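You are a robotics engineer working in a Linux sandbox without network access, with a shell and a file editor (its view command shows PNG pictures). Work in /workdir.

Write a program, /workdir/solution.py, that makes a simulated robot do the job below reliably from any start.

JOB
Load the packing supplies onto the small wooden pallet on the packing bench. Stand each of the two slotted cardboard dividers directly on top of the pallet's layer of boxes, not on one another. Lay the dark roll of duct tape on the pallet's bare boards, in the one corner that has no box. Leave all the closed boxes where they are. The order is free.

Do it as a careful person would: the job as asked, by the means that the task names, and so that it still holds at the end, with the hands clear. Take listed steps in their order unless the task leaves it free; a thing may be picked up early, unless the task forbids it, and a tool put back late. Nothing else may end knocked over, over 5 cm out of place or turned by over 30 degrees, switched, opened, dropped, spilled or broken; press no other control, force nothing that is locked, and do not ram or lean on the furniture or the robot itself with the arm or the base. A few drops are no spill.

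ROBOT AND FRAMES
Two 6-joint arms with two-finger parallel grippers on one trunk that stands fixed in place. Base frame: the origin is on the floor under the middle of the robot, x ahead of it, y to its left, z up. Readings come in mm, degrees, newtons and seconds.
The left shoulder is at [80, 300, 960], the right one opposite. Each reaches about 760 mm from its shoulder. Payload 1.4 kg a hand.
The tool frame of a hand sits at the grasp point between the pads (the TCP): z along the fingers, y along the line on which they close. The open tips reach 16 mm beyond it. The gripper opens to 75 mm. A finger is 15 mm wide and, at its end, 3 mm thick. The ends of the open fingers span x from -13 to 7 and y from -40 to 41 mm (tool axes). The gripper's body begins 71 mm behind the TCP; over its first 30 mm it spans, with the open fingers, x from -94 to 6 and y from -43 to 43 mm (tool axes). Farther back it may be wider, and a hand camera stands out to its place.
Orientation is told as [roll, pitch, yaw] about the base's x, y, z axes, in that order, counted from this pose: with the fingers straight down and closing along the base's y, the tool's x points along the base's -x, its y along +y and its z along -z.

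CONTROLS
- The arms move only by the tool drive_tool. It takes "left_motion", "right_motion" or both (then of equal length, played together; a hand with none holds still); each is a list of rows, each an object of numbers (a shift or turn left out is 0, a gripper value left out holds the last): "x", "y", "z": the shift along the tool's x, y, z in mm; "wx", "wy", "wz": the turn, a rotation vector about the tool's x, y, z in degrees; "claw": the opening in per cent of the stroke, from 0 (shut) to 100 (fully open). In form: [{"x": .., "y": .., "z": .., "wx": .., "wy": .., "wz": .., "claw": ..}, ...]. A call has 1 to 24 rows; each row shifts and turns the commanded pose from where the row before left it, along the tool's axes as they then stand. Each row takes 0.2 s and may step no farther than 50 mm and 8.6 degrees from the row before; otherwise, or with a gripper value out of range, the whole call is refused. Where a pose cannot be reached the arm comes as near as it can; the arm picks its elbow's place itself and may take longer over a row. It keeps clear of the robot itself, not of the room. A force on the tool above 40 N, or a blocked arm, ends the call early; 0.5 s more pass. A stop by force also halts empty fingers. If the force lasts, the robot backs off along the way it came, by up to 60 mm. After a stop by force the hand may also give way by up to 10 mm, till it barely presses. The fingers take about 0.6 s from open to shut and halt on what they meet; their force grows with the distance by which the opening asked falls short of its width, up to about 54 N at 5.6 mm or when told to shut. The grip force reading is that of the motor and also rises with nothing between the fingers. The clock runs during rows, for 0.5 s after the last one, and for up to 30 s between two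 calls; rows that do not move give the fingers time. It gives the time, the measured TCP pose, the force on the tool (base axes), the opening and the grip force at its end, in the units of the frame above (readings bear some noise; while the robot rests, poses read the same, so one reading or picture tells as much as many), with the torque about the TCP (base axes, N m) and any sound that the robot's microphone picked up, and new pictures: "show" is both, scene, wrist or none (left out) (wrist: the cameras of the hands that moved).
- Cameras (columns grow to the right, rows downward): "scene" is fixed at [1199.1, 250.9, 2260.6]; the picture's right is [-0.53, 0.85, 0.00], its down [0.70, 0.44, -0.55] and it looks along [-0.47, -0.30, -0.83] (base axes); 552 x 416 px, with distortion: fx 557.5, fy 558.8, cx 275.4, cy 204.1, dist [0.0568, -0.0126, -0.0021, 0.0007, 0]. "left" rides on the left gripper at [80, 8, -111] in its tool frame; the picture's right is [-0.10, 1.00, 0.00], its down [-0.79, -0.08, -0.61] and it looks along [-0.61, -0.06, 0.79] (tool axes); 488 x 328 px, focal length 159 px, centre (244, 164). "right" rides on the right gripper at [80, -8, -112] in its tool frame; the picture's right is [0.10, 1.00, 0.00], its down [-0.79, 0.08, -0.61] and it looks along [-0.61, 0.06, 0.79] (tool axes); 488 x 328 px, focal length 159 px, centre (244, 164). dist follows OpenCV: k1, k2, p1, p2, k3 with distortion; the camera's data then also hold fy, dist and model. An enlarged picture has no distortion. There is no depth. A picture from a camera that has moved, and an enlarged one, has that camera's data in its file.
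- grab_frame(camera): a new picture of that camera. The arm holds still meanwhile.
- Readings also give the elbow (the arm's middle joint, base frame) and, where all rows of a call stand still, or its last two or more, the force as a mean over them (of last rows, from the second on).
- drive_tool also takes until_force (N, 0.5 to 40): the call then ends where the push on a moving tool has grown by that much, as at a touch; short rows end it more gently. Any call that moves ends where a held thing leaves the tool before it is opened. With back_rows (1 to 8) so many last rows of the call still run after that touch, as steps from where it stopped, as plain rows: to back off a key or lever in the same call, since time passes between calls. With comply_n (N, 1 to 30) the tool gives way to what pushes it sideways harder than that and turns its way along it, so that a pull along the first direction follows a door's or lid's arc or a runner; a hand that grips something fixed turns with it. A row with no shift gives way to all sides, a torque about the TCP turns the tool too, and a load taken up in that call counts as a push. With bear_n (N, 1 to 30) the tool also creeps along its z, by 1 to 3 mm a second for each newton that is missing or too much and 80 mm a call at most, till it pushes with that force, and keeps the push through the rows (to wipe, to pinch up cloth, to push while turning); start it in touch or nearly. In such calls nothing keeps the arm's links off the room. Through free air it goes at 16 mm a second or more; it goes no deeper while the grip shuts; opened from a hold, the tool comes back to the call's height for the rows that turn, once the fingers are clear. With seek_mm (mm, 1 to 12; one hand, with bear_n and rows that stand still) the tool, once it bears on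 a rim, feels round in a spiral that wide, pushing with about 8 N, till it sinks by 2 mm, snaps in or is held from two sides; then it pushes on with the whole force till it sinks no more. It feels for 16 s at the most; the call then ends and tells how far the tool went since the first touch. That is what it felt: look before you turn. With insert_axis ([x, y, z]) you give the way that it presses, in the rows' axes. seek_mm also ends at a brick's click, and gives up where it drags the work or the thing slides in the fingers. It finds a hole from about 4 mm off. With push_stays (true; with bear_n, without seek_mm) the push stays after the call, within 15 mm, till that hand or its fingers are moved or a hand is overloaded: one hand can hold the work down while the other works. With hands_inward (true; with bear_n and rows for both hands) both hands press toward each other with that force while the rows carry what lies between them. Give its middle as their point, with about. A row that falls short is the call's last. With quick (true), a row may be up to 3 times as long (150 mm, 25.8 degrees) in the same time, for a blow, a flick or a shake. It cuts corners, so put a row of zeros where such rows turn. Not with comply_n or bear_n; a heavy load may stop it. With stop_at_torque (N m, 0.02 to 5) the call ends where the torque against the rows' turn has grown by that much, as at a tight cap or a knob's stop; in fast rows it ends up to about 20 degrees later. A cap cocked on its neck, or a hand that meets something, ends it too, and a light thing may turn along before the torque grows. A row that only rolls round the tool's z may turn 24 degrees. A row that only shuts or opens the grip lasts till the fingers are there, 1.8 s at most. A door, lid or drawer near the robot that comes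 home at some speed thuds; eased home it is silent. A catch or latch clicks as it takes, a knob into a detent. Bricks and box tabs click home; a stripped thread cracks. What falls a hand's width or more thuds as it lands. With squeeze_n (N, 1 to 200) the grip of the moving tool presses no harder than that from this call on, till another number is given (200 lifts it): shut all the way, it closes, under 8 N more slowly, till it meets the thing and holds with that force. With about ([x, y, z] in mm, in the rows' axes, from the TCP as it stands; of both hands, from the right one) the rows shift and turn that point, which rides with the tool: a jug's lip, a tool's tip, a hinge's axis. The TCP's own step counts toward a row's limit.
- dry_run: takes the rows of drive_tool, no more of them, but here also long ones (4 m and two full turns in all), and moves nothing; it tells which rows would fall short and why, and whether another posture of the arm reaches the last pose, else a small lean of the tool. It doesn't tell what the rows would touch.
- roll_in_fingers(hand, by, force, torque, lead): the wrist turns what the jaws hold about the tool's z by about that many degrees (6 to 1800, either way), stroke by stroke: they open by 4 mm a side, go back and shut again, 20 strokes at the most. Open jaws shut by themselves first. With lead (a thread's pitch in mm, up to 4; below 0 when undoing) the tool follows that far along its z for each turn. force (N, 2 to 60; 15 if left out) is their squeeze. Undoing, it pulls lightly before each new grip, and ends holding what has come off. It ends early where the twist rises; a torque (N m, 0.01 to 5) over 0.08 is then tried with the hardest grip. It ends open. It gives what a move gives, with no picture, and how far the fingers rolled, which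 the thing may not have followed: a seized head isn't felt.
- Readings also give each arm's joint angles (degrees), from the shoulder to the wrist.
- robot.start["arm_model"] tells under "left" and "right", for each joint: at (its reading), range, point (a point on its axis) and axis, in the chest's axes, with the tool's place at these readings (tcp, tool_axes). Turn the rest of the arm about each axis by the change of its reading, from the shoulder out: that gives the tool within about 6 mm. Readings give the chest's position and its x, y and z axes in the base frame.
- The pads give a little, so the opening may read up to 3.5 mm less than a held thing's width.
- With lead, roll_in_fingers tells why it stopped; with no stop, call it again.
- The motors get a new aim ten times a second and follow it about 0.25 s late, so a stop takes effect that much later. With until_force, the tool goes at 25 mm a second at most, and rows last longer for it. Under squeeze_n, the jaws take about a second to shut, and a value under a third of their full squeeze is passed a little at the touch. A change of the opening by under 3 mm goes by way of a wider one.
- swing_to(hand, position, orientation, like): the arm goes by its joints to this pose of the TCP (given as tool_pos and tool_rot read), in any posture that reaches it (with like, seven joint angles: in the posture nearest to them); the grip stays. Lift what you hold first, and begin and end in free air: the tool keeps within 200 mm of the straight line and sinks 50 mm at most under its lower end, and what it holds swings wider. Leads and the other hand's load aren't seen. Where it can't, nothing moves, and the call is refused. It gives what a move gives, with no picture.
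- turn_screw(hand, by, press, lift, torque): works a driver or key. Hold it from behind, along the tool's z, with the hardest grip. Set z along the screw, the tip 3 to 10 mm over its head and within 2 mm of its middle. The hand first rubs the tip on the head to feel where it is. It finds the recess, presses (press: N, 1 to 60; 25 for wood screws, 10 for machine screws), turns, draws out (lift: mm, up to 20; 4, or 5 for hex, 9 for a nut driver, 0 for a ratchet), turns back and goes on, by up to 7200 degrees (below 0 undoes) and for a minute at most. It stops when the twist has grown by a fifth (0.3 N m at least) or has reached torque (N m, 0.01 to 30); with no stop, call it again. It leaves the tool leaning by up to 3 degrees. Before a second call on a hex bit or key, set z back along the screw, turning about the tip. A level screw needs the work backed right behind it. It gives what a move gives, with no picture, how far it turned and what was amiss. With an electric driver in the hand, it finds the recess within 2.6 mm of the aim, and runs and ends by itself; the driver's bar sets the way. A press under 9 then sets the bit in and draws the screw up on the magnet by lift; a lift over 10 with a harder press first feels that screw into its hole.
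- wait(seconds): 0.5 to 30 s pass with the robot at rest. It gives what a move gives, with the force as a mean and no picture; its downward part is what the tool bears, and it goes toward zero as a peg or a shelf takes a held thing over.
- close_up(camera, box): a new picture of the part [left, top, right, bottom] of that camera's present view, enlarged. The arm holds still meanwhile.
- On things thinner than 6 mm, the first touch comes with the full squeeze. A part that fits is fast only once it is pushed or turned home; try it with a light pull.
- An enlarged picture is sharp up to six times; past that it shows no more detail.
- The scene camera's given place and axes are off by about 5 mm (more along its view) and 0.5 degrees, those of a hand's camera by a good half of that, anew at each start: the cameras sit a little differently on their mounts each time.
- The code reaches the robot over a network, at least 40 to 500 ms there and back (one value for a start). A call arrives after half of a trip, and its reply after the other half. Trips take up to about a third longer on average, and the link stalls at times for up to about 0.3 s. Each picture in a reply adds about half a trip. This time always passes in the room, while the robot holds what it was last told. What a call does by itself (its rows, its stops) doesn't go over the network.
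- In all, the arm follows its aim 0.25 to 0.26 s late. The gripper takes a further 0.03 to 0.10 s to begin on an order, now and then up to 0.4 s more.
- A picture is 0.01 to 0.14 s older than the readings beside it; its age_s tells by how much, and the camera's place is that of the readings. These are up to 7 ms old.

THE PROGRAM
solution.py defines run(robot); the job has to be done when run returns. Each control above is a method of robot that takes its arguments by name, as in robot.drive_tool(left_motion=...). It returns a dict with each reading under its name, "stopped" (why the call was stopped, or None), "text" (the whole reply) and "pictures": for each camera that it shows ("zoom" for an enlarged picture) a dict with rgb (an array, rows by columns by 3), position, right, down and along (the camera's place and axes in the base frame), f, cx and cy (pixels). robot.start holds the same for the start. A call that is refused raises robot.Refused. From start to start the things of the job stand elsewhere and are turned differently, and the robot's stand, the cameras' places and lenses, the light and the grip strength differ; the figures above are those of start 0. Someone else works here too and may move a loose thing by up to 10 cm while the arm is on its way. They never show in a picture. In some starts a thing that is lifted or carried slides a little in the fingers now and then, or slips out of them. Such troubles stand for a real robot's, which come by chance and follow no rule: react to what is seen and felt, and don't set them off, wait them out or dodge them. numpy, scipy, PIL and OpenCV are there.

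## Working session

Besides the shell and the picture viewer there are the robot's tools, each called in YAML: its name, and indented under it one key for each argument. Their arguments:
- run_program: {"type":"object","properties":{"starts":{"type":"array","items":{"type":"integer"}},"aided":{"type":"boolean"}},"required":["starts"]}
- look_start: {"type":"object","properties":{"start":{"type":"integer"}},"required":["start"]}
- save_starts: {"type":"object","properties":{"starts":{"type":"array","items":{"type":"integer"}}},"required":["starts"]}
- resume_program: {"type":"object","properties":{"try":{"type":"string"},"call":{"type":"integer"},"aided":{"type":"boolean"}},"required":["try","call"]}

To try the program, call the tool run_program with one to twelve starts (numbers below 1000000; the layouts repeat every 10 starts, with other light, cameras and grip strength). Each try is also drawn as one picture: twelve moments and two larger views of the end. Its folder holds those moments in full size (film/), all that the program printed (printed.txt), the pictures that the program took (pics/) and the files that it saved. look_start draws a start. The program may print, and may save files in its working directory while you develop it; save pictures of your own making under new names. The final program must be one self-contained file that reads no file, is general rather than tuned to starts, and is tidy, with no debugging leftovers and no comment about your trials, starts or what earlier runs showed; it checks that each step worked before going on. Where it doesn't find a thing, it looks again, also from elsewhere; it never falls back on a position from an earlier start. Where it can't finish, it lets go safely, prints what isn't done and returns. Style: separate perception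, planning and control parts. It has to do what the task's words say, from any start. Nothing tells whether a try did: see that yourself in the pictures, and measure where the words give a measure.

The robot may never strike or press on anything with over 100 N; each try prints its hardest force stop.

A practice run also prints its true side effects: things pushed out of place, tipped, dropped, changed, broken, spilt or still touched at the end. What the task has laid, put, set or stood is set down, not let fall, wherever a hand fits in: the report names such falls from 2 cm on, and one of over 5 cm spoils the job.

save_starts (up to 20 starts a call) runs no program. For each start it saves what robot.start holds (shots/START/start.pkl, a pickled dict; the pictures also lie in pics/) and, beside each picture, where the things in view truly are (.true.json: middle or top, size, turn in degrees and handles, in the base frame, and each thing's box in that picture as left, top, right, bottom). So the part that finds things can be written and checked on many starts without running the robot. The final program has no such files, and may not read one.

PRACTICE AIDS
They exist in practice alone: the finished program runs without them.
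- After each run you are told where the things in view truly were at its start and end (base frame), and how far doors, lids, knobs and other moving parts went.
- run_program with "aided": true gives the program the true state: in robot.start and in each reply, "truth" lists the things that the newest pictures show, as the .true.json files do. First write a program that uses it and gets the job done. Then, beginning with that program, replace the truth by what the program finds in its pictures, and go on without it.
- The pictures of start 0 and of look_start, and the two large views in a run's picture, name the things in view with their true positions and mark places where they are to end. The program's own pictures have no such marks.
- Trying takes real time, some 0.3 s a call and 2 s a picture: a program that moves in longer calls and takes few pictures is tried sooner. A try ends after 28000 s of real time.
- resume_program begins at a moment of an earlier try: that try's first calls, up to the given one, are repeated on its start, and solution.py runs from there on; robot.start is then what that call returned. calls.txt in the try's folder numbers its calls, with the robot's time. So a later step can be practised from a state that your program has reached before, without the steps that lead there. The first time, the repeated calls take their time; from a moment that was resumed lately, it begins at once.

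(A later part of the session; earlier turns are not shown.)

```bash
cd /workdir && sed -n 1,420p solution.py
```

```text
"""Load a small pallet: two dividers onto its layer of boxes, a roll of tape into its free corner.

The file has four parts: perception (where things and hands are), planning (grips, places and
paths), control (moving one hand) and the job itself. Lengths are in mm, angles in degrees.
"""
import heapq
from contextlib import contextmanager
from dataclasses import dataclass
from itertools import permutations, product

import cv2
import numpy as np
from scipy.spatial.transform import Rotation

# Sizes of the things
BOX = np.array([128.0, 190.0, 110.0])
BOX_PITCH = np.array([134.0, 198.0])
PALLET = np.array([400.0, 600.0, 100.0])
DIVIDER = np.array([164.0, 246.0, 150.0])
CROSS_PANEL_Y, PANEL_THICKNESS = 41.0, 2.0
TAPE_RADIUS, CORE_RADIUS, HOLE_RADIUS, TAPE_HEIGHT = 57.5, 41.0, 38.0, 48.0

X, Y, Z = np.eye(3)
FINGERS_DOWN = np.diag([-1.0, 1.0, -1.0])


# ======================================================================================
# Geometry
# ======================================================================================

def unit(v):
    return v / np.maximum(np.linalg.norm(v, axis=-1, keepdims=True), 1e-9)


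def turn(vector):
    """Matrix of a rotation vector, or of each of many."""
    return Rotation.from_rotvec(vector, degrees=True).as_matrix()


def turn_vector(matrix):
    return Rotation.from_matrix(matrix).as_rotvec(degrees=True)


def wrap(angle, period=360.0):
    return (angle + period / 2) % period - period / 2


def bearing(v):
    return np.degrees(np.arctan2(v[..., 1], v[..., 0]))


@dataclass
class Pose:
    """A frame: its origin p and its axes as the columns of R."""
    p: np.ndarray
    R: np.ndarray

    @staticmethod
    def upright(p, yaw=0.0):
        return Pose(np.array(p, float), turn(yaw * Z))

    def __call__(self, points):
        return np.asarray(points, float) @ self.R.T + self.p

    def __matmul__(self, other):
        return Pose(self(other.p), self.R @ other.R)

    def local(self, points):
        return (np.asarray(points, float) - self.p) @ self.R

    def inverse(self):
        return Pose(-self.p @ self.R, self.R.T)

    def shifted(self, shift):
        return Pose(self.p + shift, self.R)

    def turned(self, vector, about):
        spin = turn(vector)
        return Pose(about + spin @ (self.p - about), spin @ self.R)

    def distance_to(self, other):
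        return np.linalg.norm(other.p - self.p)

    def angle_to(self, other):
        return np.linalg.norm(turn_vector(self.R.T @ other.R))

    def twist_to(self, other, pivot):
        """The turn about a pivot and the shift that take this frame to another."""
        return np.concatenate([turn_vector(other.R @ self.R.T), other(self.local(pivot)) - pivot])

    @property
    def yaw(self):
        return bearing(self.R[:, 0])

    @property
    def tilt(self):
        return np.degrees(np.arccos(np.clip(self.R[2, 2], -1, 1)))


ORIGIN = Pose.upright([0, 0, 0])


def swung(held, angle):
    """A thing's pose in the tool frame after it has swung down about the line on which the fingers close."""
    return held.turned(angle * Y, ORIGIN.p)


@dataclass
class Block:
    """A cuboid about the origin of its pose."""
    pose: Pose
    half: np.ndarray

    def distance(self, points):
        beyond = np.abs(self.pose.local(points)) - self.half
        return np.linalg.norm(np.maximum(beyond, 0), axis=-1) + np.minimum(beyond.max(-1), 0)

    def hides(self, points, eye, skip=3.0):
        """Which points it hides from the eye; the first `skip` mm from a point don't count."""
        start = self.pose.local(points)
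        way = self.pose.local(eye) - start
        length = np.linalg.norm(way, axis=-1)
        way = np.where(np.abs(way) < 1e-6, 1e-6, way) / length[:, None]
        a, b = (-self.half - start) / way, (self.half - start) / way
        enter, leave = np.minimum(a, b).max(-1), np.maximum(a, b).min(-1)
        return np.maximum(enter, skip) < np.minimum(leave, length)


def block(frame, low, high):
    """The cuboid between two corners that are given in a frame."""
    low, high = np.array(low, float), np.array(high, float)
    return Block(Pose(frame((low + high) / 2), frame.R), np.abs(high - low) / 2)


@dataclass
class Balls:
    """A body made of spheres."""
    centres: np.ndarray
    radii: np.ndarray

    def distance(self, points):
        return (np.linalg.norm(points[..., None, :] - self.centres, axis=-1) - self.radii).min(-1)

    def hides(self, points, eye):
        way = unit(eye - points)
        offset = self.centres - points[:, None]
        along = np.clip(np.einsum("pbk,pk->pb", offset, way), 0, np.linalg.norm(eye - points, axis=1)[:, None])
        return (np.linalg.norm(offset - along[..., None] * way[:, None], axis=-1) < self.radii).any(1)


# ======================================================================================
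# Perception: fitting outlines to pictures
# ======================================================================================

STEP, LIGHT, DARK = range(3)  # an edge shows as a step in colour, a light line or a dark line
WAYS = 12                     # directions of edges that are told apart


class View:
    """A picture and the camera that took it."""

    def __init__(self, picture, correction=ORIGIN):
        axes = np.column_stack([picture["right"], picture["down"], picture["along"]])
        self.pose = correction @ Pose(np.array(picture["position"], float), Rotation.from_matrix(axes).as_matrix())
        self.focal = np.array([picture["f"], picture.get("fy", picture["f"])], float)
        self.centre = np.array([picture["cx"], picture["cy"]], float)
        self.dist = np.array(picture.get("dist", np.zeros(5)), float)
        self.size = np.array(picture["rgb"].shape[1::-1])
        self.rgb = picture["rgb"]
        logs = np.log(cv2.GaussianBlur(self.rgb.astype(np.float32), (0, 0), 0.6) + 15)
        red, green, blue = logs.transpose(2, 0, 1)
        self.image = np.dstack([(red + green + blue) / 3, 1.2 * (red - green), 0.9 * (green - blue)])

    def depth(self, points):
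        return self.pose.local(points)[..., 2]

    def project(self, points):
        local = self.pose.local(points)
        x, y = np.moveaxis(local[..., :2] / np.maximum(local[..., 2:], 1.0), -1, 0)
        k1, k2, p1, p2, k3 = self.dist
        r = np.minimum(x * x + y * y, 1.0)
        gain = 1 + r * (k1 + r * (k2 + r * k3))
        bent = [x * gain + 2 * p1 * x * y + p2 * (r + 2 * x * x), y * gain + p1 * (r + 2 * y * y) + 2 * p2 * x * y]
        return np.stack(bent, -1) * self.focal + self.centre - 0.5

    def shows(self, points, border=2):
        pixels = self.project(points)
        return (self.depth(points) > 15) & ((pixels > border) & (pixels < self.size - 1 - border)).all(-1)

    def sample(self, pixels):
        """The picture's brightness and two colour values at these pixels."""
        flat = pixels.reshape(pixels.shape[0], -1, 2).astype(np.float32)
        values = cv2.remap(self.image, flat, None, cv2.INTER_LINEAR, borderMode=cv2.BORDER_REPLICATE)
        return values.reshape(*pixels.shape[:-1], 3)

    def unexplained(self, points, things):
        """Which points are in view and don't show on the outline of one of these things."""
        mask = np.ones(self.size[::-1], np.uint8)
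        for thing in things:
            ends = thing.shape.seen_from(thing.pose.local(self.pose.p))[:, :6].reshape(-1, 2, 3)
            ends = thing.pose(ends)[self.shows(thing.pose(ends), -30).all(1)]
            cv2.polylines(mask, list(np.rint(self.project(ends)).astype(np.int32)), False, 0, 4)
        return cv2.remap(mask, self.project(points).astype(np.float32), None, cv2.INTER_NEAREST) * self.shows(points)

    def window(self, points, margin):
        """The box [left, top, right, bottom] round these points, for a close-up."""
        pixels = self.project(points)
        low, high = np.clip(pixels.min(0) - margin, 0, self.size), np.clip(pixels.max(0) + margin, 0, self.size)
        span = self.size * np.clip(((high - low) / self.size).max(), 1 / 5.5, 1.0)
        corner = np.clip((low + high - span) / 2, 0, self.size - span)
        return [int(v) for v in (*corner, *(corner + span))]


def pieces(start, end, kind, weight=1.0, length=20.0):
    """An edge cut into short pieces: rows of start, end, kind and weight (how surely it shows)."""
    start, end = np.array(start, float), np.array(end, float)
    stops = np.linspace(start, end, max(1, round(np.linalg.norm(end - start) / length)) + 1)
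    return np.column_stack([stops[:-1], stops[1:], np.tile([kind, weight], (len(stops) - 1, 1))])


def circle(radius, height, kind, count=28):
    angles = np.linspace(0, 2 * np.pi, count + 1)
    radius *= 1 + (np.pi / count) ** 2 / 3
    stops = np.column_stack([radius * np.cos(angles), radius * np.sin(angles), np.full(count + 1, height)])
    return np.column_stack([stops[:-1], stops[1:], np.tile([kind, 1.0], (count, 1))])


def middles(edges):
    return (edges[:, :3] + edges[:, 3:6]) / 2


def unhidden(edges, solids, eye, frame=ORIGIN):
    points, hidden = frame(middles(edges)), np.zeros(len(edges), bool)
    for solid in solids:
        hidden |= solid.hides(points, eye)
    return edges[~hidden]


class DividerShape:
    """A long panel along y through two cross panels; the origin is in the middle of its foot."""
    name = "divider"
    line_width = PANEL_THICKNESS + 1
    height = DIVIDER[2]
    symmetry = 180
    swings = (17, 34, 51)  # how far it may swing down in a pinch

    def __init__(self):
        self.panels = [(Pose.upright([0, 0, 0], 90), DIVIDER[1] / 2, 0.0)]  # frame, half length, rounding on top
        self.panels += [(Pose.upright([0, side * CROSS_PANEL_Y, 0]), DIVIDER[0] / 2, 14.0) for side in (-1, 1)]
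        self.top = np.vstack([self._rim(panel, 0, self.height, LIGHT) for panel in self.panels])
        self.foot = np.vstack([frame(np.linspace(-half, half, 9)[:, None] * X) for frame, half, _ in self.panels])
        self.points = np.vstack([self.foot + share * self.height * Z for share in (0, 0.5, 1)])

    @staticmethod
    def _rim(panel, face, height, kind, weight=1.0):
        frame, half, rounded = panel
        inner, outer = (8.0, half - 0.7 * rounded) if rounded else (0.0, half)
        return np.vstack([pieces(frame([side * inner, face, height]), frame([side * outer, face, height]), kind, weight)
                          for side in (-1, 1)])

    def solids(self, pose):
        return [block(pose @ frame, [-half, -1, 0], [half, 1, self.height]) for frame, half, _ in self.panels]

    def seen_from(self, eye):
        edges = []
        for panel in self.panels:
            frame, half, rounded = panel
            along, across, up = frame.local(eye)
            near = np.copysign(PANEL_THICKNESS / 2, across)
            for height, lead, weight in ((self.height, up - self.height, 1.0), (0.0, -up, 0.4)):
                cut_shows = lead > 0.2 * np.linalg.norm(eye)
                edges.append(self._rim(panel, 0 if cut_shows else near, height, LIGHT if cut_shows else STEP, weight))
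            for end in (-half, half):
                face, weight = (near, 1.0) if along / end < 1 else (-near, 0.7)
                edges.append(pieces(frame([end, face, 4]), frame([end, face, self.height - 4 - rounded]), STEP, weight))
            if rounded:
                crease = [np.copysign(PANEL_THICKNESS / 2, along), near]
                edges.append(pieces(frame([*crease, 8]), frame([*crease, self.height - 8]), STEP, 0.3))
        return unhidden(np.vstack(edges), [Block(s.pose, s.half - 0.9) for s in self.solids(ORIGIN)], eye)


class TapeShape:
    """A dark ring with a light core; the origin is in the middle of its lower face."""
    name = "tape"
    line_width = CORE_RADIUS - HOLE_RADIUS
    height = TAPE_HEIGHT
    symmetry = 0
    swings = ()

    def __init__(self):
        core = (CORE_RADIUS + HOLE_RADIUS) / 2
        self.top, self.bottom = (np.vstack([circle(TAPE_RADIUS, z, STEP), circle(core, z, LIGHT)])
                                 for z in (self.height, 0))
        self.points = np.vstack([circle(TAPE_RADIUS, z, STEP, 16)[:, :3] for z in (0, self.height)])

    def solids(self, pose):
        return [block(pose @ Pose.upright([0, 0, 0], yaw), [-TAPE_RADIUS, -24, 0], [TAPE_RADIUS, 24, self.height])
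                for yaw in (0, 45, 90, 135)]

    def seen_from(self, eye):
        seen = []
        for face, lead in ((self.top, eye[2] - self.height), (self.bottom, -eye[2])):
            facing = (face[:, 6] == STEP) & (unit(middles(face)[:, :2]) @ eye[:2] > TAPE_RADIUS)
            seen.append(face if lead > 0.12 * np.linalg.norm(eye) else face[facing])
        reach = np.linalg.norm(eye[:2])
        if reach > 1.5 * TAPE_RADIUS:
            for side in (-1, 1):
                foot = turn((bearing(eye) + side * np.degrees(np.arccos(TAPE_RADIUS / reach))) * Z) @ X * TAPE_RADIUS
                seen.append(pieces(foot + 2 * Z, foot + (self.height - 2) * Z, STEP, length=9.0))
        return np.vstack(seen)


class LayerShape:
    """Three by three boxes, less one corner; the origin is in the middle of their top."""
    line_width = 6.0
    height = 0.0
    symmetry = 180

    def __init__(self, free=None):
        self.free = free
        cells = [(i, j) for i in (-1, 0, 1) for j in (-1, 0, 1) if (i, j) != free]
        edges = []
        for cell in cells:
            for axis, side in ((0, -1), (0, 1), (1, -1), (1, 1)):
                out, along = np.eye(3)[axis] * side, np.eye(3)[1 - axis] * (BOX[1 - axis] / 2 - 4)
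                middle = np.array([*(cell * BOX_PITCH), 0])
                if tuple(cell + out[:2]) not in cells:
                    middle += out * (BOX[axis] / 2 - 0.5)
                    edges.append(pieces(middle - along, middle + along, STEP, length=30.0))
                elif side > 0:
                    middle += out * BOX_PITCH[axis] / 2
                    edges.append(pieces(middle - along, middle + along, DARK, length=30.0))
        self.top = np.vstack(edges)
        self.points = middles(self.top)

    def seen_from(self, eye):
        return self.top


def edge_responses(sample, flank):
    """How plainly a step, a light line and a dark line show; sample(d) gives the colours d across the edge."""
    middle, before, after = sample(0)[..., 0], sample(-flank)[..., 0], sample(flank)[..., 0]
    step = np.sqrt(np.square(sample(1.0) - sample(-1.0)).sum(-1))
    lines = middle - np.maximum(before, after), np.minimum(before, after) - middle
    return [step, *(1.5 * np.maximum(line, 0) for line in lines)]


def edge_maps(image, flank):
    """For each kind and direction of edge, how surely each pixel of an image shows one (0 to 1)."""
    def slid(source, way):
        return cv2.warpAffine(source, np.column_stack([np.eye(2), way]), source.shape[1::-1],
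                              borderMode=cv2.BORDER_REPLICATE)

    maps = np.zeros((3, WAYS, *image.shape[:2]), np.float32)
    for way in range(WAYS):
        along, across = turn(way * 180 / WAYS * Z)[:2, :2].T
        smooth = (slid(image, -2.5 * along) + image + slid(image, 2.5 * along)) / 3
        maps[:, way] = edge_responses(lambda d: slid(smooth, d * across), flank)
    return maps ** 2 / (maps ** 2 + 0.12 ** 2)


def widened(strength, blur):
    """How near each pixel is to an edge, beyond what its surroundings give by chance."""
    width = 2 * int(blur) + 1
    near = cv2.GaussianBlur(cv2.dilate(strength, np.ones((width, width))), (0, 0), blur / 2)
    return near - 0.7 * cv2.blur(near, (4 * width + 13,) * 2)


def way_of(directions):
    return np.rint(bearing(directions) * WAYS / 180).astype(int) % WAYS


def freedom(shift, lift, yaw, tilt):
    """Twists (turn, shift) whose sizes say how far a guess may be off in each way."""
    sizes = np.array([tilt, tilt, yaw, shift, shift, lift], float)
    return np.diag(sizes)[sizes > 0]


class Outline:
    """The pieces of a shape's edges that one picture would show if the shape had a certain pose."""

    def __init__(self, shape, pose, view, solids, border=2):
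        edges = unhidden(shape.seen_from(pose.local(view.pose.p)), solids, view.pose.p, pose)
        start, end = view.project(pose(edges[:, :3])), view.project(pose(edges[:, 3:6]))
        keep = view.shows(pose(middles(edges)), border) & (np.linalg.norm(end - start, axis=1) > 1.5)
        self.view, self.start, self.end = view, start[keep], end[keep]
        self.points, self.kind, self.weight = pose(middles(edges[keep])), edges[keep, 6].astype(int), edges[keep, 7]
        self.normal = unit(self.end - self.start) @ [[0, 1], [-1, 0]]
        self.flank = 1.3 + 0.6 * shape.line_width * view.focal[0] / view.depth(self.points)

    def moved(self, twists, pivot):
        """The pieces' pixels after each of many twists about a pivot."""
        turned = (self.points - pivot) @ np.swapaxes(turn(twists[:, :3]), 1, 2)
        return self.view.project(turned + pivot + twists[:, None, 3:])

    def slope(self, twists, pivot):
        """By how many pixels each twist moves each piece across itself."""
        shifts = self.moved(twists / 100, pivot) - self.view.project(self.points)
        return 100 * np.einsum("tpk,pk->pt", shifts, self.normal)

    def overlap(self, maps, twists, pivot, blur):
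        """For each twist, the weight of the pieces that it lays near fitting edges."""
        columns, rows = np.moveaxis(np.rint(self.moved(twists, pivot)).astype(int) + 1, -1, 0)
        columns, rows = np.clip(columns, 0, self.view.size[0] + 1), np.clip(rows, 0, self.view.size[1] + 1)
        ways, total = way_of(self.end - self.start), 0.0
        for kind, way in set(zip(self.kind, ways)):
            group = (self.kind == kind) & (ways == way)
            total += np.pad(widened(maps[kind, way], blur), 1)[rows[:, group], columns[:, group]] @ self.weight[group]
        return total

    def crossings(self, reach=12):
        """The strength and the exact offset of the edges that lie beside each piece, pixel by pixel."""
        offsets = np.arange(-reach - 1, reach + 2)
        line = self.start[:, None] + np.linspace(0.05, 0.95, 7)[:, None] * (self.end - self.start)[:, None]

        def sample(shift):
            across = (offsets + np.reshape(shift, (-1, 1)))[..., None] * self.normal[:, None]
            return self.view.sample(line[:, None] + across[:, :, None]).mean(2)

        response = np.choose(self.kind[:, None], edge_responses(sample, self.flank))
```

```bash
cd /workdir && sed -n 420,860p solution.py
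```

```text
        response = np.choose(self.kind[:, None], edge_responses(sample, self.flank))
        left, here, right = response[:, :-2], response[:, 1:-1], response[:, 2:]
        strength = np.where((here >= left) & (here > right), here ** 2 / (here ** 2 + 0.07 ** 2), 0)
        vertex = 0.5 * (right - left) / np.maximum(2 * here - left - right, 1e-6)
        return strength, offsets[1:-1] + np.clip(vertex, -0.5, 0.5)


@dataclass
class Fit:
    pose: Pose
    support: float  # share of the visible outline that the pictures bear out, beyond chance
    extent: float   # weight of the outline's pieces that are in view

    def good(self, least=0.55):
        return self.support > least and self.extent > 12


def best_of(fits, least=0.55):
    """The best of the fits that have this much support, or None."""
    return max((fit for fit in fits if fit.good(least)), key=lambda fit: fit.support, default=None)


class Fitter:
    """Finds the pose near a guess at which a shape's outline lies on the edges in some pictures.

    A pose is told as a move: so many of each twist about the pivot, from the guess.
    """

    def __init__(self, shape, guess, views, twists, solids=(), pivot=None):
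        self.shape, self.guess, self.views, self.solids = shape, guess, views, solids
        self.twists = np.linalg.qr(twists, mode="r")
        self.pivot = guess(shape.height * Z) if pivot is None else pivot

    def best(self):
        fits = [(self._polish(move), move) for move in self._search()]
        nothing = Fit(self.guess, 0.0, 0.0), 0.0
        return max(fits, key=lambda pair: pair[0].support - 0.004 * np.square(pair[1]).sum(), default=nothing)[0]

    def _pose(self, move):
        twist = move @ self.twists
        return self.guess.turned(twist[:3], self.pivot).shifted(twist[3:])

    def _outlines(self, pose, border=2):
        outlines = [Outline(self.shape, pose, view, self.solids, border) for view in self.views]
        return [outline for outline in outlines if len(outline.points) >= 6]

    def _search(self, count=4):
        """A few distinct moves that lay the outline near edges, by a narrowing random search."""
        outlines, rng, size = self._outlines(self.guess, -30), np.random.default_rng(0), len(self.twists)
        if not outlines:
            return []
        maps = [edge_maps(outline.view.image, np.median(outline.flank)) for outline in outlines]
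        slope = np.vstack([outline.slope(self.twists, self.pivot) for outline in outlines])
        metric, weight = slope.T @ slope / len(slope), sum(outline.weight.sum() for outline in outlines)
        moves = 1.3 * rng.standard_normal((8000, size))
        for blur in np.geomspace(np.clip(np.sqrt(metric.trace()) / 5, 1.5, 8), 1.0, 6):
            score = sum(o.overlap(m, moves @ self.twists, self.pivot, blur) for o, m in zip(outlines, maps)) / weight
            ranked, best = moves[np.argsort(0.004 * (moves ** 2).sum(1) - score)], []
            while len(ranked) and len(best) < 20:
                best.append(ranked[0])
                apart = ranked - ranked[0]
                ranked = ranked[((apart @ metric) * apart).sum(1) > max(blur, 2.5) ** 2]
            spread = np.linalg.cholesky(np.linalg.inv(metric * size / (1.5 * blur) ** 2 + 3 * np.eye(size)))
            moves = np.vstack([best, np.repeat(best, 100, 0) + rng.standard_normal((100 * len(best), size)) @ spread.T])
        return best[:count]

    def _polish(self, move):
        """The fit that least squares on the nearest edges reach from a move."""
        for blurs in ((3.0, 2.5, 2.0), (2.0, 1.5, 1.2), (1.2, 1.0, 1.0), ()):
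            outlines = self._outlines(self._pose(move))
            if not outlines:
                return Fit(self.guess, 0.0, 0.0)
            strength, offset = (np.vstack(part) for part in zip(*(outline.crossings() for outline in outlines)))
            slope = np.vstack([o.slope(self.twists, self.pivot + move @ self.twists[:, 3:]) for o in outlines])
            weight, step = np.concatenate([outline.weight for outline in outlines]), np.zeros(len(move))
            for blur in blurs:
                pull = strength * np.exp(-0.5 * ((offset - (slope @ step)[:, None]) / blur) ** 2)
                target = np.take_along_axis(offset, pull.argmax(1)[:, None], 1)[:, 0]
                weighted = slope.T * weight * pull.max(1)
                step = np.linalg.solve(weighted @ slope + 0.5 * np.eye(len(move)), weighted @ target - 0.5 * move)
            move = move + step
        borne, *beside = (np.average((strength * np.exp(-0.5 * ((offset - shift) / 1.3) ** 2)).max(1), weights=weight)
                          for shift in (0, -11, -8, -5, 5, 8, 11))
        return Fit(self._pose(move), (borne - np.mean(beside)) / (1 - np.mean(beside)), weight.sum())


def candidates(shape, view, foot, area, count, known=(), cell=4.0, yaw_step=4.0):
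    """Likely upright poses of a shape with its origin at height `foot`, found by the edges of its top.

    Gives pairs of score and pose. `area` is [[x, y], [x, y]], two corners of where its middle may be.
    The edges of the known things don't count.
    """
    pad = int(np.linalg.norm(middles(shape.top)[:, :2], axis=1).max() / cell) + 2
    xs, ys = (np.arange(low - pad * cell, high + pad * cell, cell / 2) for low, high in zip(*area))
    grid = np.stack([*np.meshgrid(xs, ys), np.full((len(ys), len(xs)), foot + shape.height)], -1)
    maps = edge_maps(view.sample(view.project(grid)), 1.5 + shape.line_width / cell) * view.unexplained(grid, known)
    kinds = shape.top[:, 6].astype(int)
    near = {kind: [widened(each, 1.0)[::2, ::2].copy() for each in maps[kind]] for kind in set(kinds)}
    rows, columns = len(ys[::2]) - 2 * pad, len(xs[::2]) - 2 * pad
    best, best_yaw = np.full((rows, columns), -1.0), np.zeros((rows, columns))
    for yaw in np.arange(-shape.symmetry / 2, shape.symmetry / 2, yaw_step) if shape.symmetry else [0.0]:
        turned = Pose.upright([0, 0, 0], yaw)
        spots = np.rint(turned(middles(shape.top))[:, :2] / cell).astype(int) + pad
        score = sum(near[kind][way][j:j + rows, i:i + columns] for (i, j), kind, way
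                    in zip(spots, kinds, way_of(turned(shape.top[:, 3:6] - shape.top[:, :3])))) / len(spots)
        best_yaw[score > best] = yaw
        best = np.maximum(best, score)
    found = []
    for _ in range(count):
        j, i = np.unravel_index(best.argmax(), best.shape)
        found.append((best[j, i], Pose.upright([xs[2 * (i + pad)], ys[2 * (j + pad)], foot], best_yaw[j, i])))
        best[max(j - 6, 0):j + 7, max(i - 6, 0):i + 7] = -1
    return found


# ======================================================================================
# Perception: what stands where
# ======================================================================================

DIVIDER_SHAPE, TAPE_SHAPE = DividerShape(), TapeShape()
WORK_AREA = [[280, -750], [1050, 750]]


@dataclass(eq=False)
class Thing:
    shape: object
    pose: Pose = None    # where it was last known to be
    seen: bool = False   # whether the last look bore that out
    rough: bool = False  # whether only a hand's camera has shown it, from afar
    tries: int = 0       # how often a hand has gone for it

    @property
    def name(self):
        return self.shape.name

    def solids(self):
        return self.shape.solids(self.pose) if self.pose else []

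    def bears(self, other):
        if not other.seen:
            return False
        offset = other.pose.p - self.pose(self.shape.height * Z)
        return abs(offset[2]) < 25 and np.linalg.norm(offset) < 130


def solids_of(things, without=None):
    return [solid for thing in things if thing is not without for solid in thing.solids()]


class Pallet:
    """The pallet with its layer of boxes, and the bench that it stands on."""

    def __init__(self, shape, pose):
        self.shape, self.pose = shape, pose
        self.stands = []  # room for the box on the bench that the tape was found lying on

    @property
    def top(self):
        return self.pose.p[2]

    @property
    def boards(self):
        return self.top - BOX[2]

    @property
    def bench(self):
        return self.boards - PALLET[2]

    @property
    def corner(self):
        """The middle of the free corner, on the boards."""
        return self.pose([*(self.shape.free * BOX_PITCH), -BOX[2]])

    def boxes(self):
        """The layer as two overlapping blocks that leave out the free corner."""
        free, outer = np.array(self.shape.free), BOX_PITCH + BOX[:2] / 2
        ends = (np.where(np.arange(2) == axis, BOX[:2] / 2, outer) * free for axis in (0, 1))
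        return [block(self.pose, [*(-outer * free), -BOX[2]], [*end, 0]) for end in ends]

    def solids(self):
        x, y, _ = PALLET / 2
        under = self.bench - self.top
        bench = block(self.pose, [-x - 50, -1500, under - 60], [1200, 1500, under])
        return [*self.boxes(), *self.stands, block(self.pose, [-x, -y, under], [x, y, -BOX[2]]), bench]

    def cover(self, things, without=None):
        """What may hide a thing from a camera far off, apart from the arms."""
        return self.boxes() + self.stands + solids_of(things, without)

    def margin_on_layer(self, pose):
        """How far inside the layer's outline a divider's foot is."""
        points = pose(DIVIDER_SHAPE.foot)
        return -np.min([Block(box.pose, box.half + 1e3 * Z).distance(points) for box in self.boxes()], 0).max()

    def off_gaps(self, pose):
        """How far a divider's long panel is from lying along a gap between the boxes, into which it could sink."""
        ends = self.pose.local(pose(DIVIDER[1] / 2 * np.array([Y, -Y])))[:, :2]
        return min(np.abs(ends - side * BOX_PITCH / 2).max(0).min() for side in (-1, 1))

    def holds(self, thing):
        """Whether a thing was seen to rest where the job wants it."""
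        if not thing.seen or thing.pose.tilt > 6:
            return False
        if thing.shape is DIVIDER_SHAPE:
            return abs(thing.pose.p[2] - self.top) < 15 and self.margin_on_layer(thing.pose) > 0
        off = np.abs((thing.pose.p - self.corner) @ self.pose.R)
        return bool((off < [22, 45, 15]).all())


class Camera:
    """The scene camera, or the camera of a hand."""

    def __init__(self, link, hand=None):
        self.link, self.hand, self.name = link, hand, hand.side if hand else "scene"
        self.correction = ORIGIN            # takes the camera from its stated place to its true one
        self.sure = 0.68 if hand else 0.58  # the support from which a thing counts as found
        self.whole = None

    def look(self):
        if self.hand:
            self.link.call("wait", seconds=0.5)
        picture = self.link.call("grab_frame", camera=self.name)["pictures"][self.name]
        if self.hand:
            self.correction = self.hand.pose @ self.hand.read.inverse()
        self.whole = View(picture, self.correction)
        return self.whole

    def close_up(self, points, margin):
        """A new, enlarged picture of some points, with `margin` mm round them."""
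        window = self.whole.window(points, margin * self.whole.focal[0] / max(self.whole.depth(points).mean(), 50))
        return View(self.link.call("close_up", camera=self.name, box=window)["pictures"]["zoom"], self.correction)


class Eyes:
    """Finds the pallet and the things, and tells the arms where they truly are."""

    def __init__(self, link, hands):
        self.hands, self.scene = hands, Camera(link)
        self.on = {hand: Camera(link, hand) for hand in hands}

    def _arms(self, camera):
        return [hand.fingers() if hand is camera.hand else hand.body() for hand in self.hands]

    def _layer_near(self, guesses, twists):
        """The shape and the fit of the layer that the scene camera bears out best, near any of these guesses."""
        fits = [(shape, Fitter(shape, guess, [self.scene.whole], twists, self._arms(self.scene)).best())
                for shape in map(LayerShape, product((-1, 1), repeat=2)) for guess in guesses]
        return max(fits, key=lambda pair: pair[1].support * pair[1].good(0.0))

    def find_pallet(self, hand=None):
        """The pallet, or None; a hand's camera may lead the search. Levels the scene camera by the layer of boxes."""
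        self.scene.look()
        searched = self.on[hand].look() if hand else self.scene.whole
        found = [candidates(LayerShape(), searched, top, WORK_AREA, 1, cell=6.0, yaw_step=3.0)[0]
                 for top in range(870, 1300, 40)]
        guesses = [pose for _, pose in sorted(found, key=lambda pair: -pair[0])[:6 if hand else 1]]
        shape, fit = self._layer_near(guesses, freedom(15, 25, 2, 0))
        if not fit.good(0.8):  # it may lie a box off
            guesses = [fit.pose @ Pose.upright([*(step * BOX_PITCH), 0]) for step in product((-1, 0, 1), repeat=2)]
            shape, fit = self._layer_near(guesses, freedom(4, 6, 0.5, 0))
        if not fit.good():
            return None
        views = [self.scene.close_up(fit.pose(shape.points[shape.points[:, 1] * side > -20]), 15) for side in (-1, 1)]
        fit = Fitter(shape, fit.pose, views, freedom(4, 8, 0.5, 0.4), self._arms(self.scene)).best()
        if not fit.good():
            return None
        level = Pose.upright(fit.pose.p, fit.pose.yaw)
        self.scene.correction = level @ fit.pose.inverse() @ self.scene.correction
        return Pallet(shape, level)

    def tie(self, hand, pallet, doubt):
        """Makes a hand's camera and the scene camera, which may be `doubt` mm off, agree on the pallet."""
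        layer = Thing(pallet.shape, pallet.pose)
        if not self.follow(hand, layer, doubt=freedom(doubt, doubt, 0.3, 0.2)):
            return False
        shift = layer.pose.p - pallet.pose.p
        self.scene.correction, pallet.pose = self.scene.correction.shifted(shift), pallet.pose.shifted(shift)
        return True

    def _measure(self, camera, shape, guess, twists, solids, pivot=None, margin=25):
        """Fits a shape in a close-up."""
        if camera.whole.shows(guess(shape.points)).mean() < 0.4:
            return Fit(guess, 0.0, 0.0)
        view = camera.close_up(guess(shape.points), margin)
        return Fitter(shape, guess, [view], twists, [*solids, *self._arms(camera)], pivot).best()

    def _search(self, camera, shape, feet, solids, known):
        """The pose of an upright thing of this shape, at any of these heights and not a known one, or None."""
        view, yaw = camera.whole, 2.0 if shape.symmetry else 0.0
        found = [pair for foot in feet for pair in candidates(shape, view, foot, WORK_AREA, 3, known)]
        fits = [Fitter(shape, pose, [view], freedom(5, 3, yaw, 0), [*solids, *self._arms(camera)]).best()
                for _, pose in sorted(found, key=lambda pair: -pair[0])[:6]]
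        fits = [self._measure(camera, shape, fit.pose, freedom(4, 6, yaw, 1.5), solids)
                for fit in sorted(fits, key=lambda fit: -fit.support)[:3] if fit.good(0.35)]
        fit = best_of(fits, camera.sure)
        return fit and fit.pose

    def survey(self, pallet, things, hand=None):
        """Looks for each thing that isn't marked as seen: first where it was, then everywhere."""
        camera = self.on[hand] if hand else self.scene
        camera.look()
        for thing in things:
            if thing.pose and not thing.seen:
                fit = self._measure(camera, thing.shape, thing.pose, freedom(7, 5, 3, 2), pallet.cover(things, thing))
                if fit.good(camera.sure):
                    thing.pose, thing.seen, thing.rough = fit.pose, True, bool(hand)
        for thing in things:
            if thing.seen:
                continue
            seen = [other for other in things if other.seen]
            alike = [other for other in seen if other.shape is thing.shape]
            if any(abs(other.pose.p[2] - pallet.bench - DIVIDER[2]) < 20 for other in alike):
                pose = alike[0].pose.shifted(-DIVIDER[2] * Z)  # only a divider can bear another at that height
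            else:
                feet = [pallet.bench, pallet.bench + BOX[2], pallet.top]
                feet += [pallet.bench + DIVIDER[2]] * (thing.shape is DIVIDER_SHAPE)
                pose = self._search(camera, thing.shape, feet, pallet.cover(seen), seen)
            if pose:
                thing.pose, thing.seen, thing.rough = pose, True, bool(hand)

    def _sight(self, hand, shape, guess, twists, solids=()):
        """Fits a shape in the newest picture of a hand's camera."""
        camera = self.on[hand]
        return Fitter(shape, guess, [camera.whole], twists, [*solids, *self._arms(camera)], hand.pose.p).best()

    def _still_there(self, thing, solids):
        self.scene.look()
        fit = self._measure(self.scene, thing.shape, thing.pose, freedom(5, 4, 2, 1), solids)
        return fit.good() and fit.pose.distance_to(thing.pose) < 15

    def follow(self, hand, thing, solids=(), cover=(), doubt=freedom(5, 5, 1.5, 0.4)):
        """Looks at a resting thing from a hand and corrects the poses of both. False if it isn't there.

        The solids may hide the thing from the hand, the cover from the scene camera.
        """
        doubt = freedom(20, 12, 4, 2) if thing.rough else doubt
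        self.on[hand].look()
        fit = self._sight(hand, thing.shape, thing.pose, np.vstack([hand.doubt(), doubt]), solids)
        if not fit.good(0.5):
            return False
        if fit.pose.distance_to(thing.pose) > 18 and not (thing.rough or self._still_there(thing, cover)):
            return False
        from_hand = hand.pose.inverse() @ fit.pose
        if not hand.learn(fit.pose.twist_to(thing.pose, hand.pose.p), doubt):
            return False
        thing.pose, thing.rough = hand.pose @ from_hand, False
        return True

    def in_fingers(self, hand, shape, held, solids):
        """How a thing lies in the fingers now: its pose in the tool frame, or None.

        If it has swung so far that it blinds the hand's camera, the scene camera tells the angle.
        """
        guesses, twists = [hand.pose @ swung(held, angle) for angle in (0, *shape.swings)], freedom(7, 7, 6, 6)
        self.on[hand].look()
        fits = [self._sight(hand, shape, guesses[0], twists)]
        if not fits[0].good(0.7):
            fits += [self._sight(hand, shape, guess, twists) for guess in guesses[1:]]
        fit = best_of(fits)
        if fit:
            return hand.pose.inverse() @ fit.pose
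        self.scene.look()
        fits = [self._measure(self.scene, shape, guess, twists, solids, hand.pose.p, 40) for guess in guesses]
        fit = best_of(fits, 0.5)
        return fit and swung(held, turn_vector(hand.pose.R.T @ fit.pose.R @ held.R.T)[1])

    def locate_load(self, hand, shape, held, solids, trust):
        """Finds a held thing with the scene camera and corrects the hand's pose by this share of the error."""
        guess, doubt = hand.pose @ held, freedom(3, 3, 1, 1)
        self.scene.look()
        fit = self._measure(self.scene, shape, guess, np.vstack([hand.doubt() / 1.5, doubt]), solids, hand.pose.p, 40)
        return fit.good(0.5) and hand.learn(trust * guess.twist_to(fit.pose, hand.pose.p), doubt / 2)


# ======================================================================================
# Planning: the arm and its paths
# ======================================================================================

LEAST_BEND = np.radians(10)  # the arm's own control falters with a straighter elbow


def six(joints):
    """The six joints that an arm has, of the seven that readings list."""
    return np.delete(np.array(joints, float), 2, axis=0)


def tool_axes(heading, pitch):
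    """Tool axes with the fingers swung `pitch` up from straight down toward `heading`, closing level."""
    return turn(heading * Z) @ turn(-pitch * Y) @ FINGERS_DOWN


class Arm:
    """Closed-form kinematics: a yaw joint, three pitch joints, a sideways joint and a roll joint."""

    def __init__(self, start, side):
        model = start["arm_model"][side]
        points, axes = six(model["point"]) + start["chest position"], six(model["axis"])
        tcp = np.array(model["tcp"]) + start["chest position"]
        tool = Rotation.from_matrix(np.array(model["tool_axes"]).T).as_matrix()
        wrist = points[4] + axes[4] * ((points[5] - points[4]) @ axes[4])
        self.base = np.array([*points[0, :2], points[1, 2]])
        self.lengths = np.linalg.norm(np.diff([self.base, *points[1:4], wrist], axis=0), axis=1)
        self.offset = (tcp - wrist) @ tool
        self.low, self.high = six(model["range"]).T
        angles = self._angles(tcp, tool)[0]
        left = turn(angles[0] * Z) @ Y
        sideways = np.cross(wrist - points[3], left)
        self.sign = np.sign(np.einsum("jk,jk->j", axes, [Z, left, left, left, sideways, tool[:, 2]]))
        self.zero = six(model["at"]) - self.sign * angles
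        self.camera = Pose(tcp, tool).local(start["pictures"][side]["position"])

    def _angles(self, p, R):
        lead, upper, fore, link = self.lengths
        wrist = p - R @ self.offset - self.base
        heading = np.arctan2(wrist[..., 1], wrist[..., 0])
        ahead = np.stack([np.cos(heading), np.sin(heading), 0 * heading], -1)
        z = R[..., 2]
        pitch = np.arctan2((z * ahead).sum(-1), z[..., 2])
        pitch = np.where(pitch < -np.pi / 2, pitch + 2 * np.pi, pitch)
        sideways = np.arcsin(np.clip((z * np.cross(Z, ahead)).sum(-1), -1, 1))
        x = np.cos(pitch)[..., None] * ahead - np.sin(pitch)[..., None] * Z
        roll = np.arctan2((R[..., 0] * np.cross(z, x)).sum(-1), (R[..., 0] * x).sum(-1))
        out = np.linalg.norm(wrist[..., :2], axis=-1) - lead - link * np.sin(pitch)
        up = wrist[..., 2] - link * np.cos(pitch)
        span = np.hypot(out, up)
        bend = np.arccos(np.clip((span ** 2 - upper ** 2 - fore ** 2) / (2 * upper * fore), -1, np.cos(LEAST_BEND)))
        shoulder = np.arctan2(out, up) - np.arctan2(fore * np.sin(bend), upper + fore * np.cos(bend))
        angles = np.stack([heading, shoulder, bend, pitch - shoulder - bend, sideways, roll], -1)
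        return np.degrees(angles), (upper + fore) * np.cos(LEAST_BEND / 2) - span

    def solve(self, p, R):
        """Joint angles for poses, or for the nearest in reach, and the slack left of reach (mm) and range (degrees)."""
        angles, spare = self._angles(p, R)
        joints = self.zero + self.sign * angles
        return joints, np.minimum(spare, np.minimum(joints - self.low, self.high - joints).min(-1))

    def joints(self, pose):
        return self.solve(pose.p, pose.R)[0]

    def chain(self, joints):
        """Shoulder, elbow, wrist pitch joint and wrist, the tool's place and its axes."""
```

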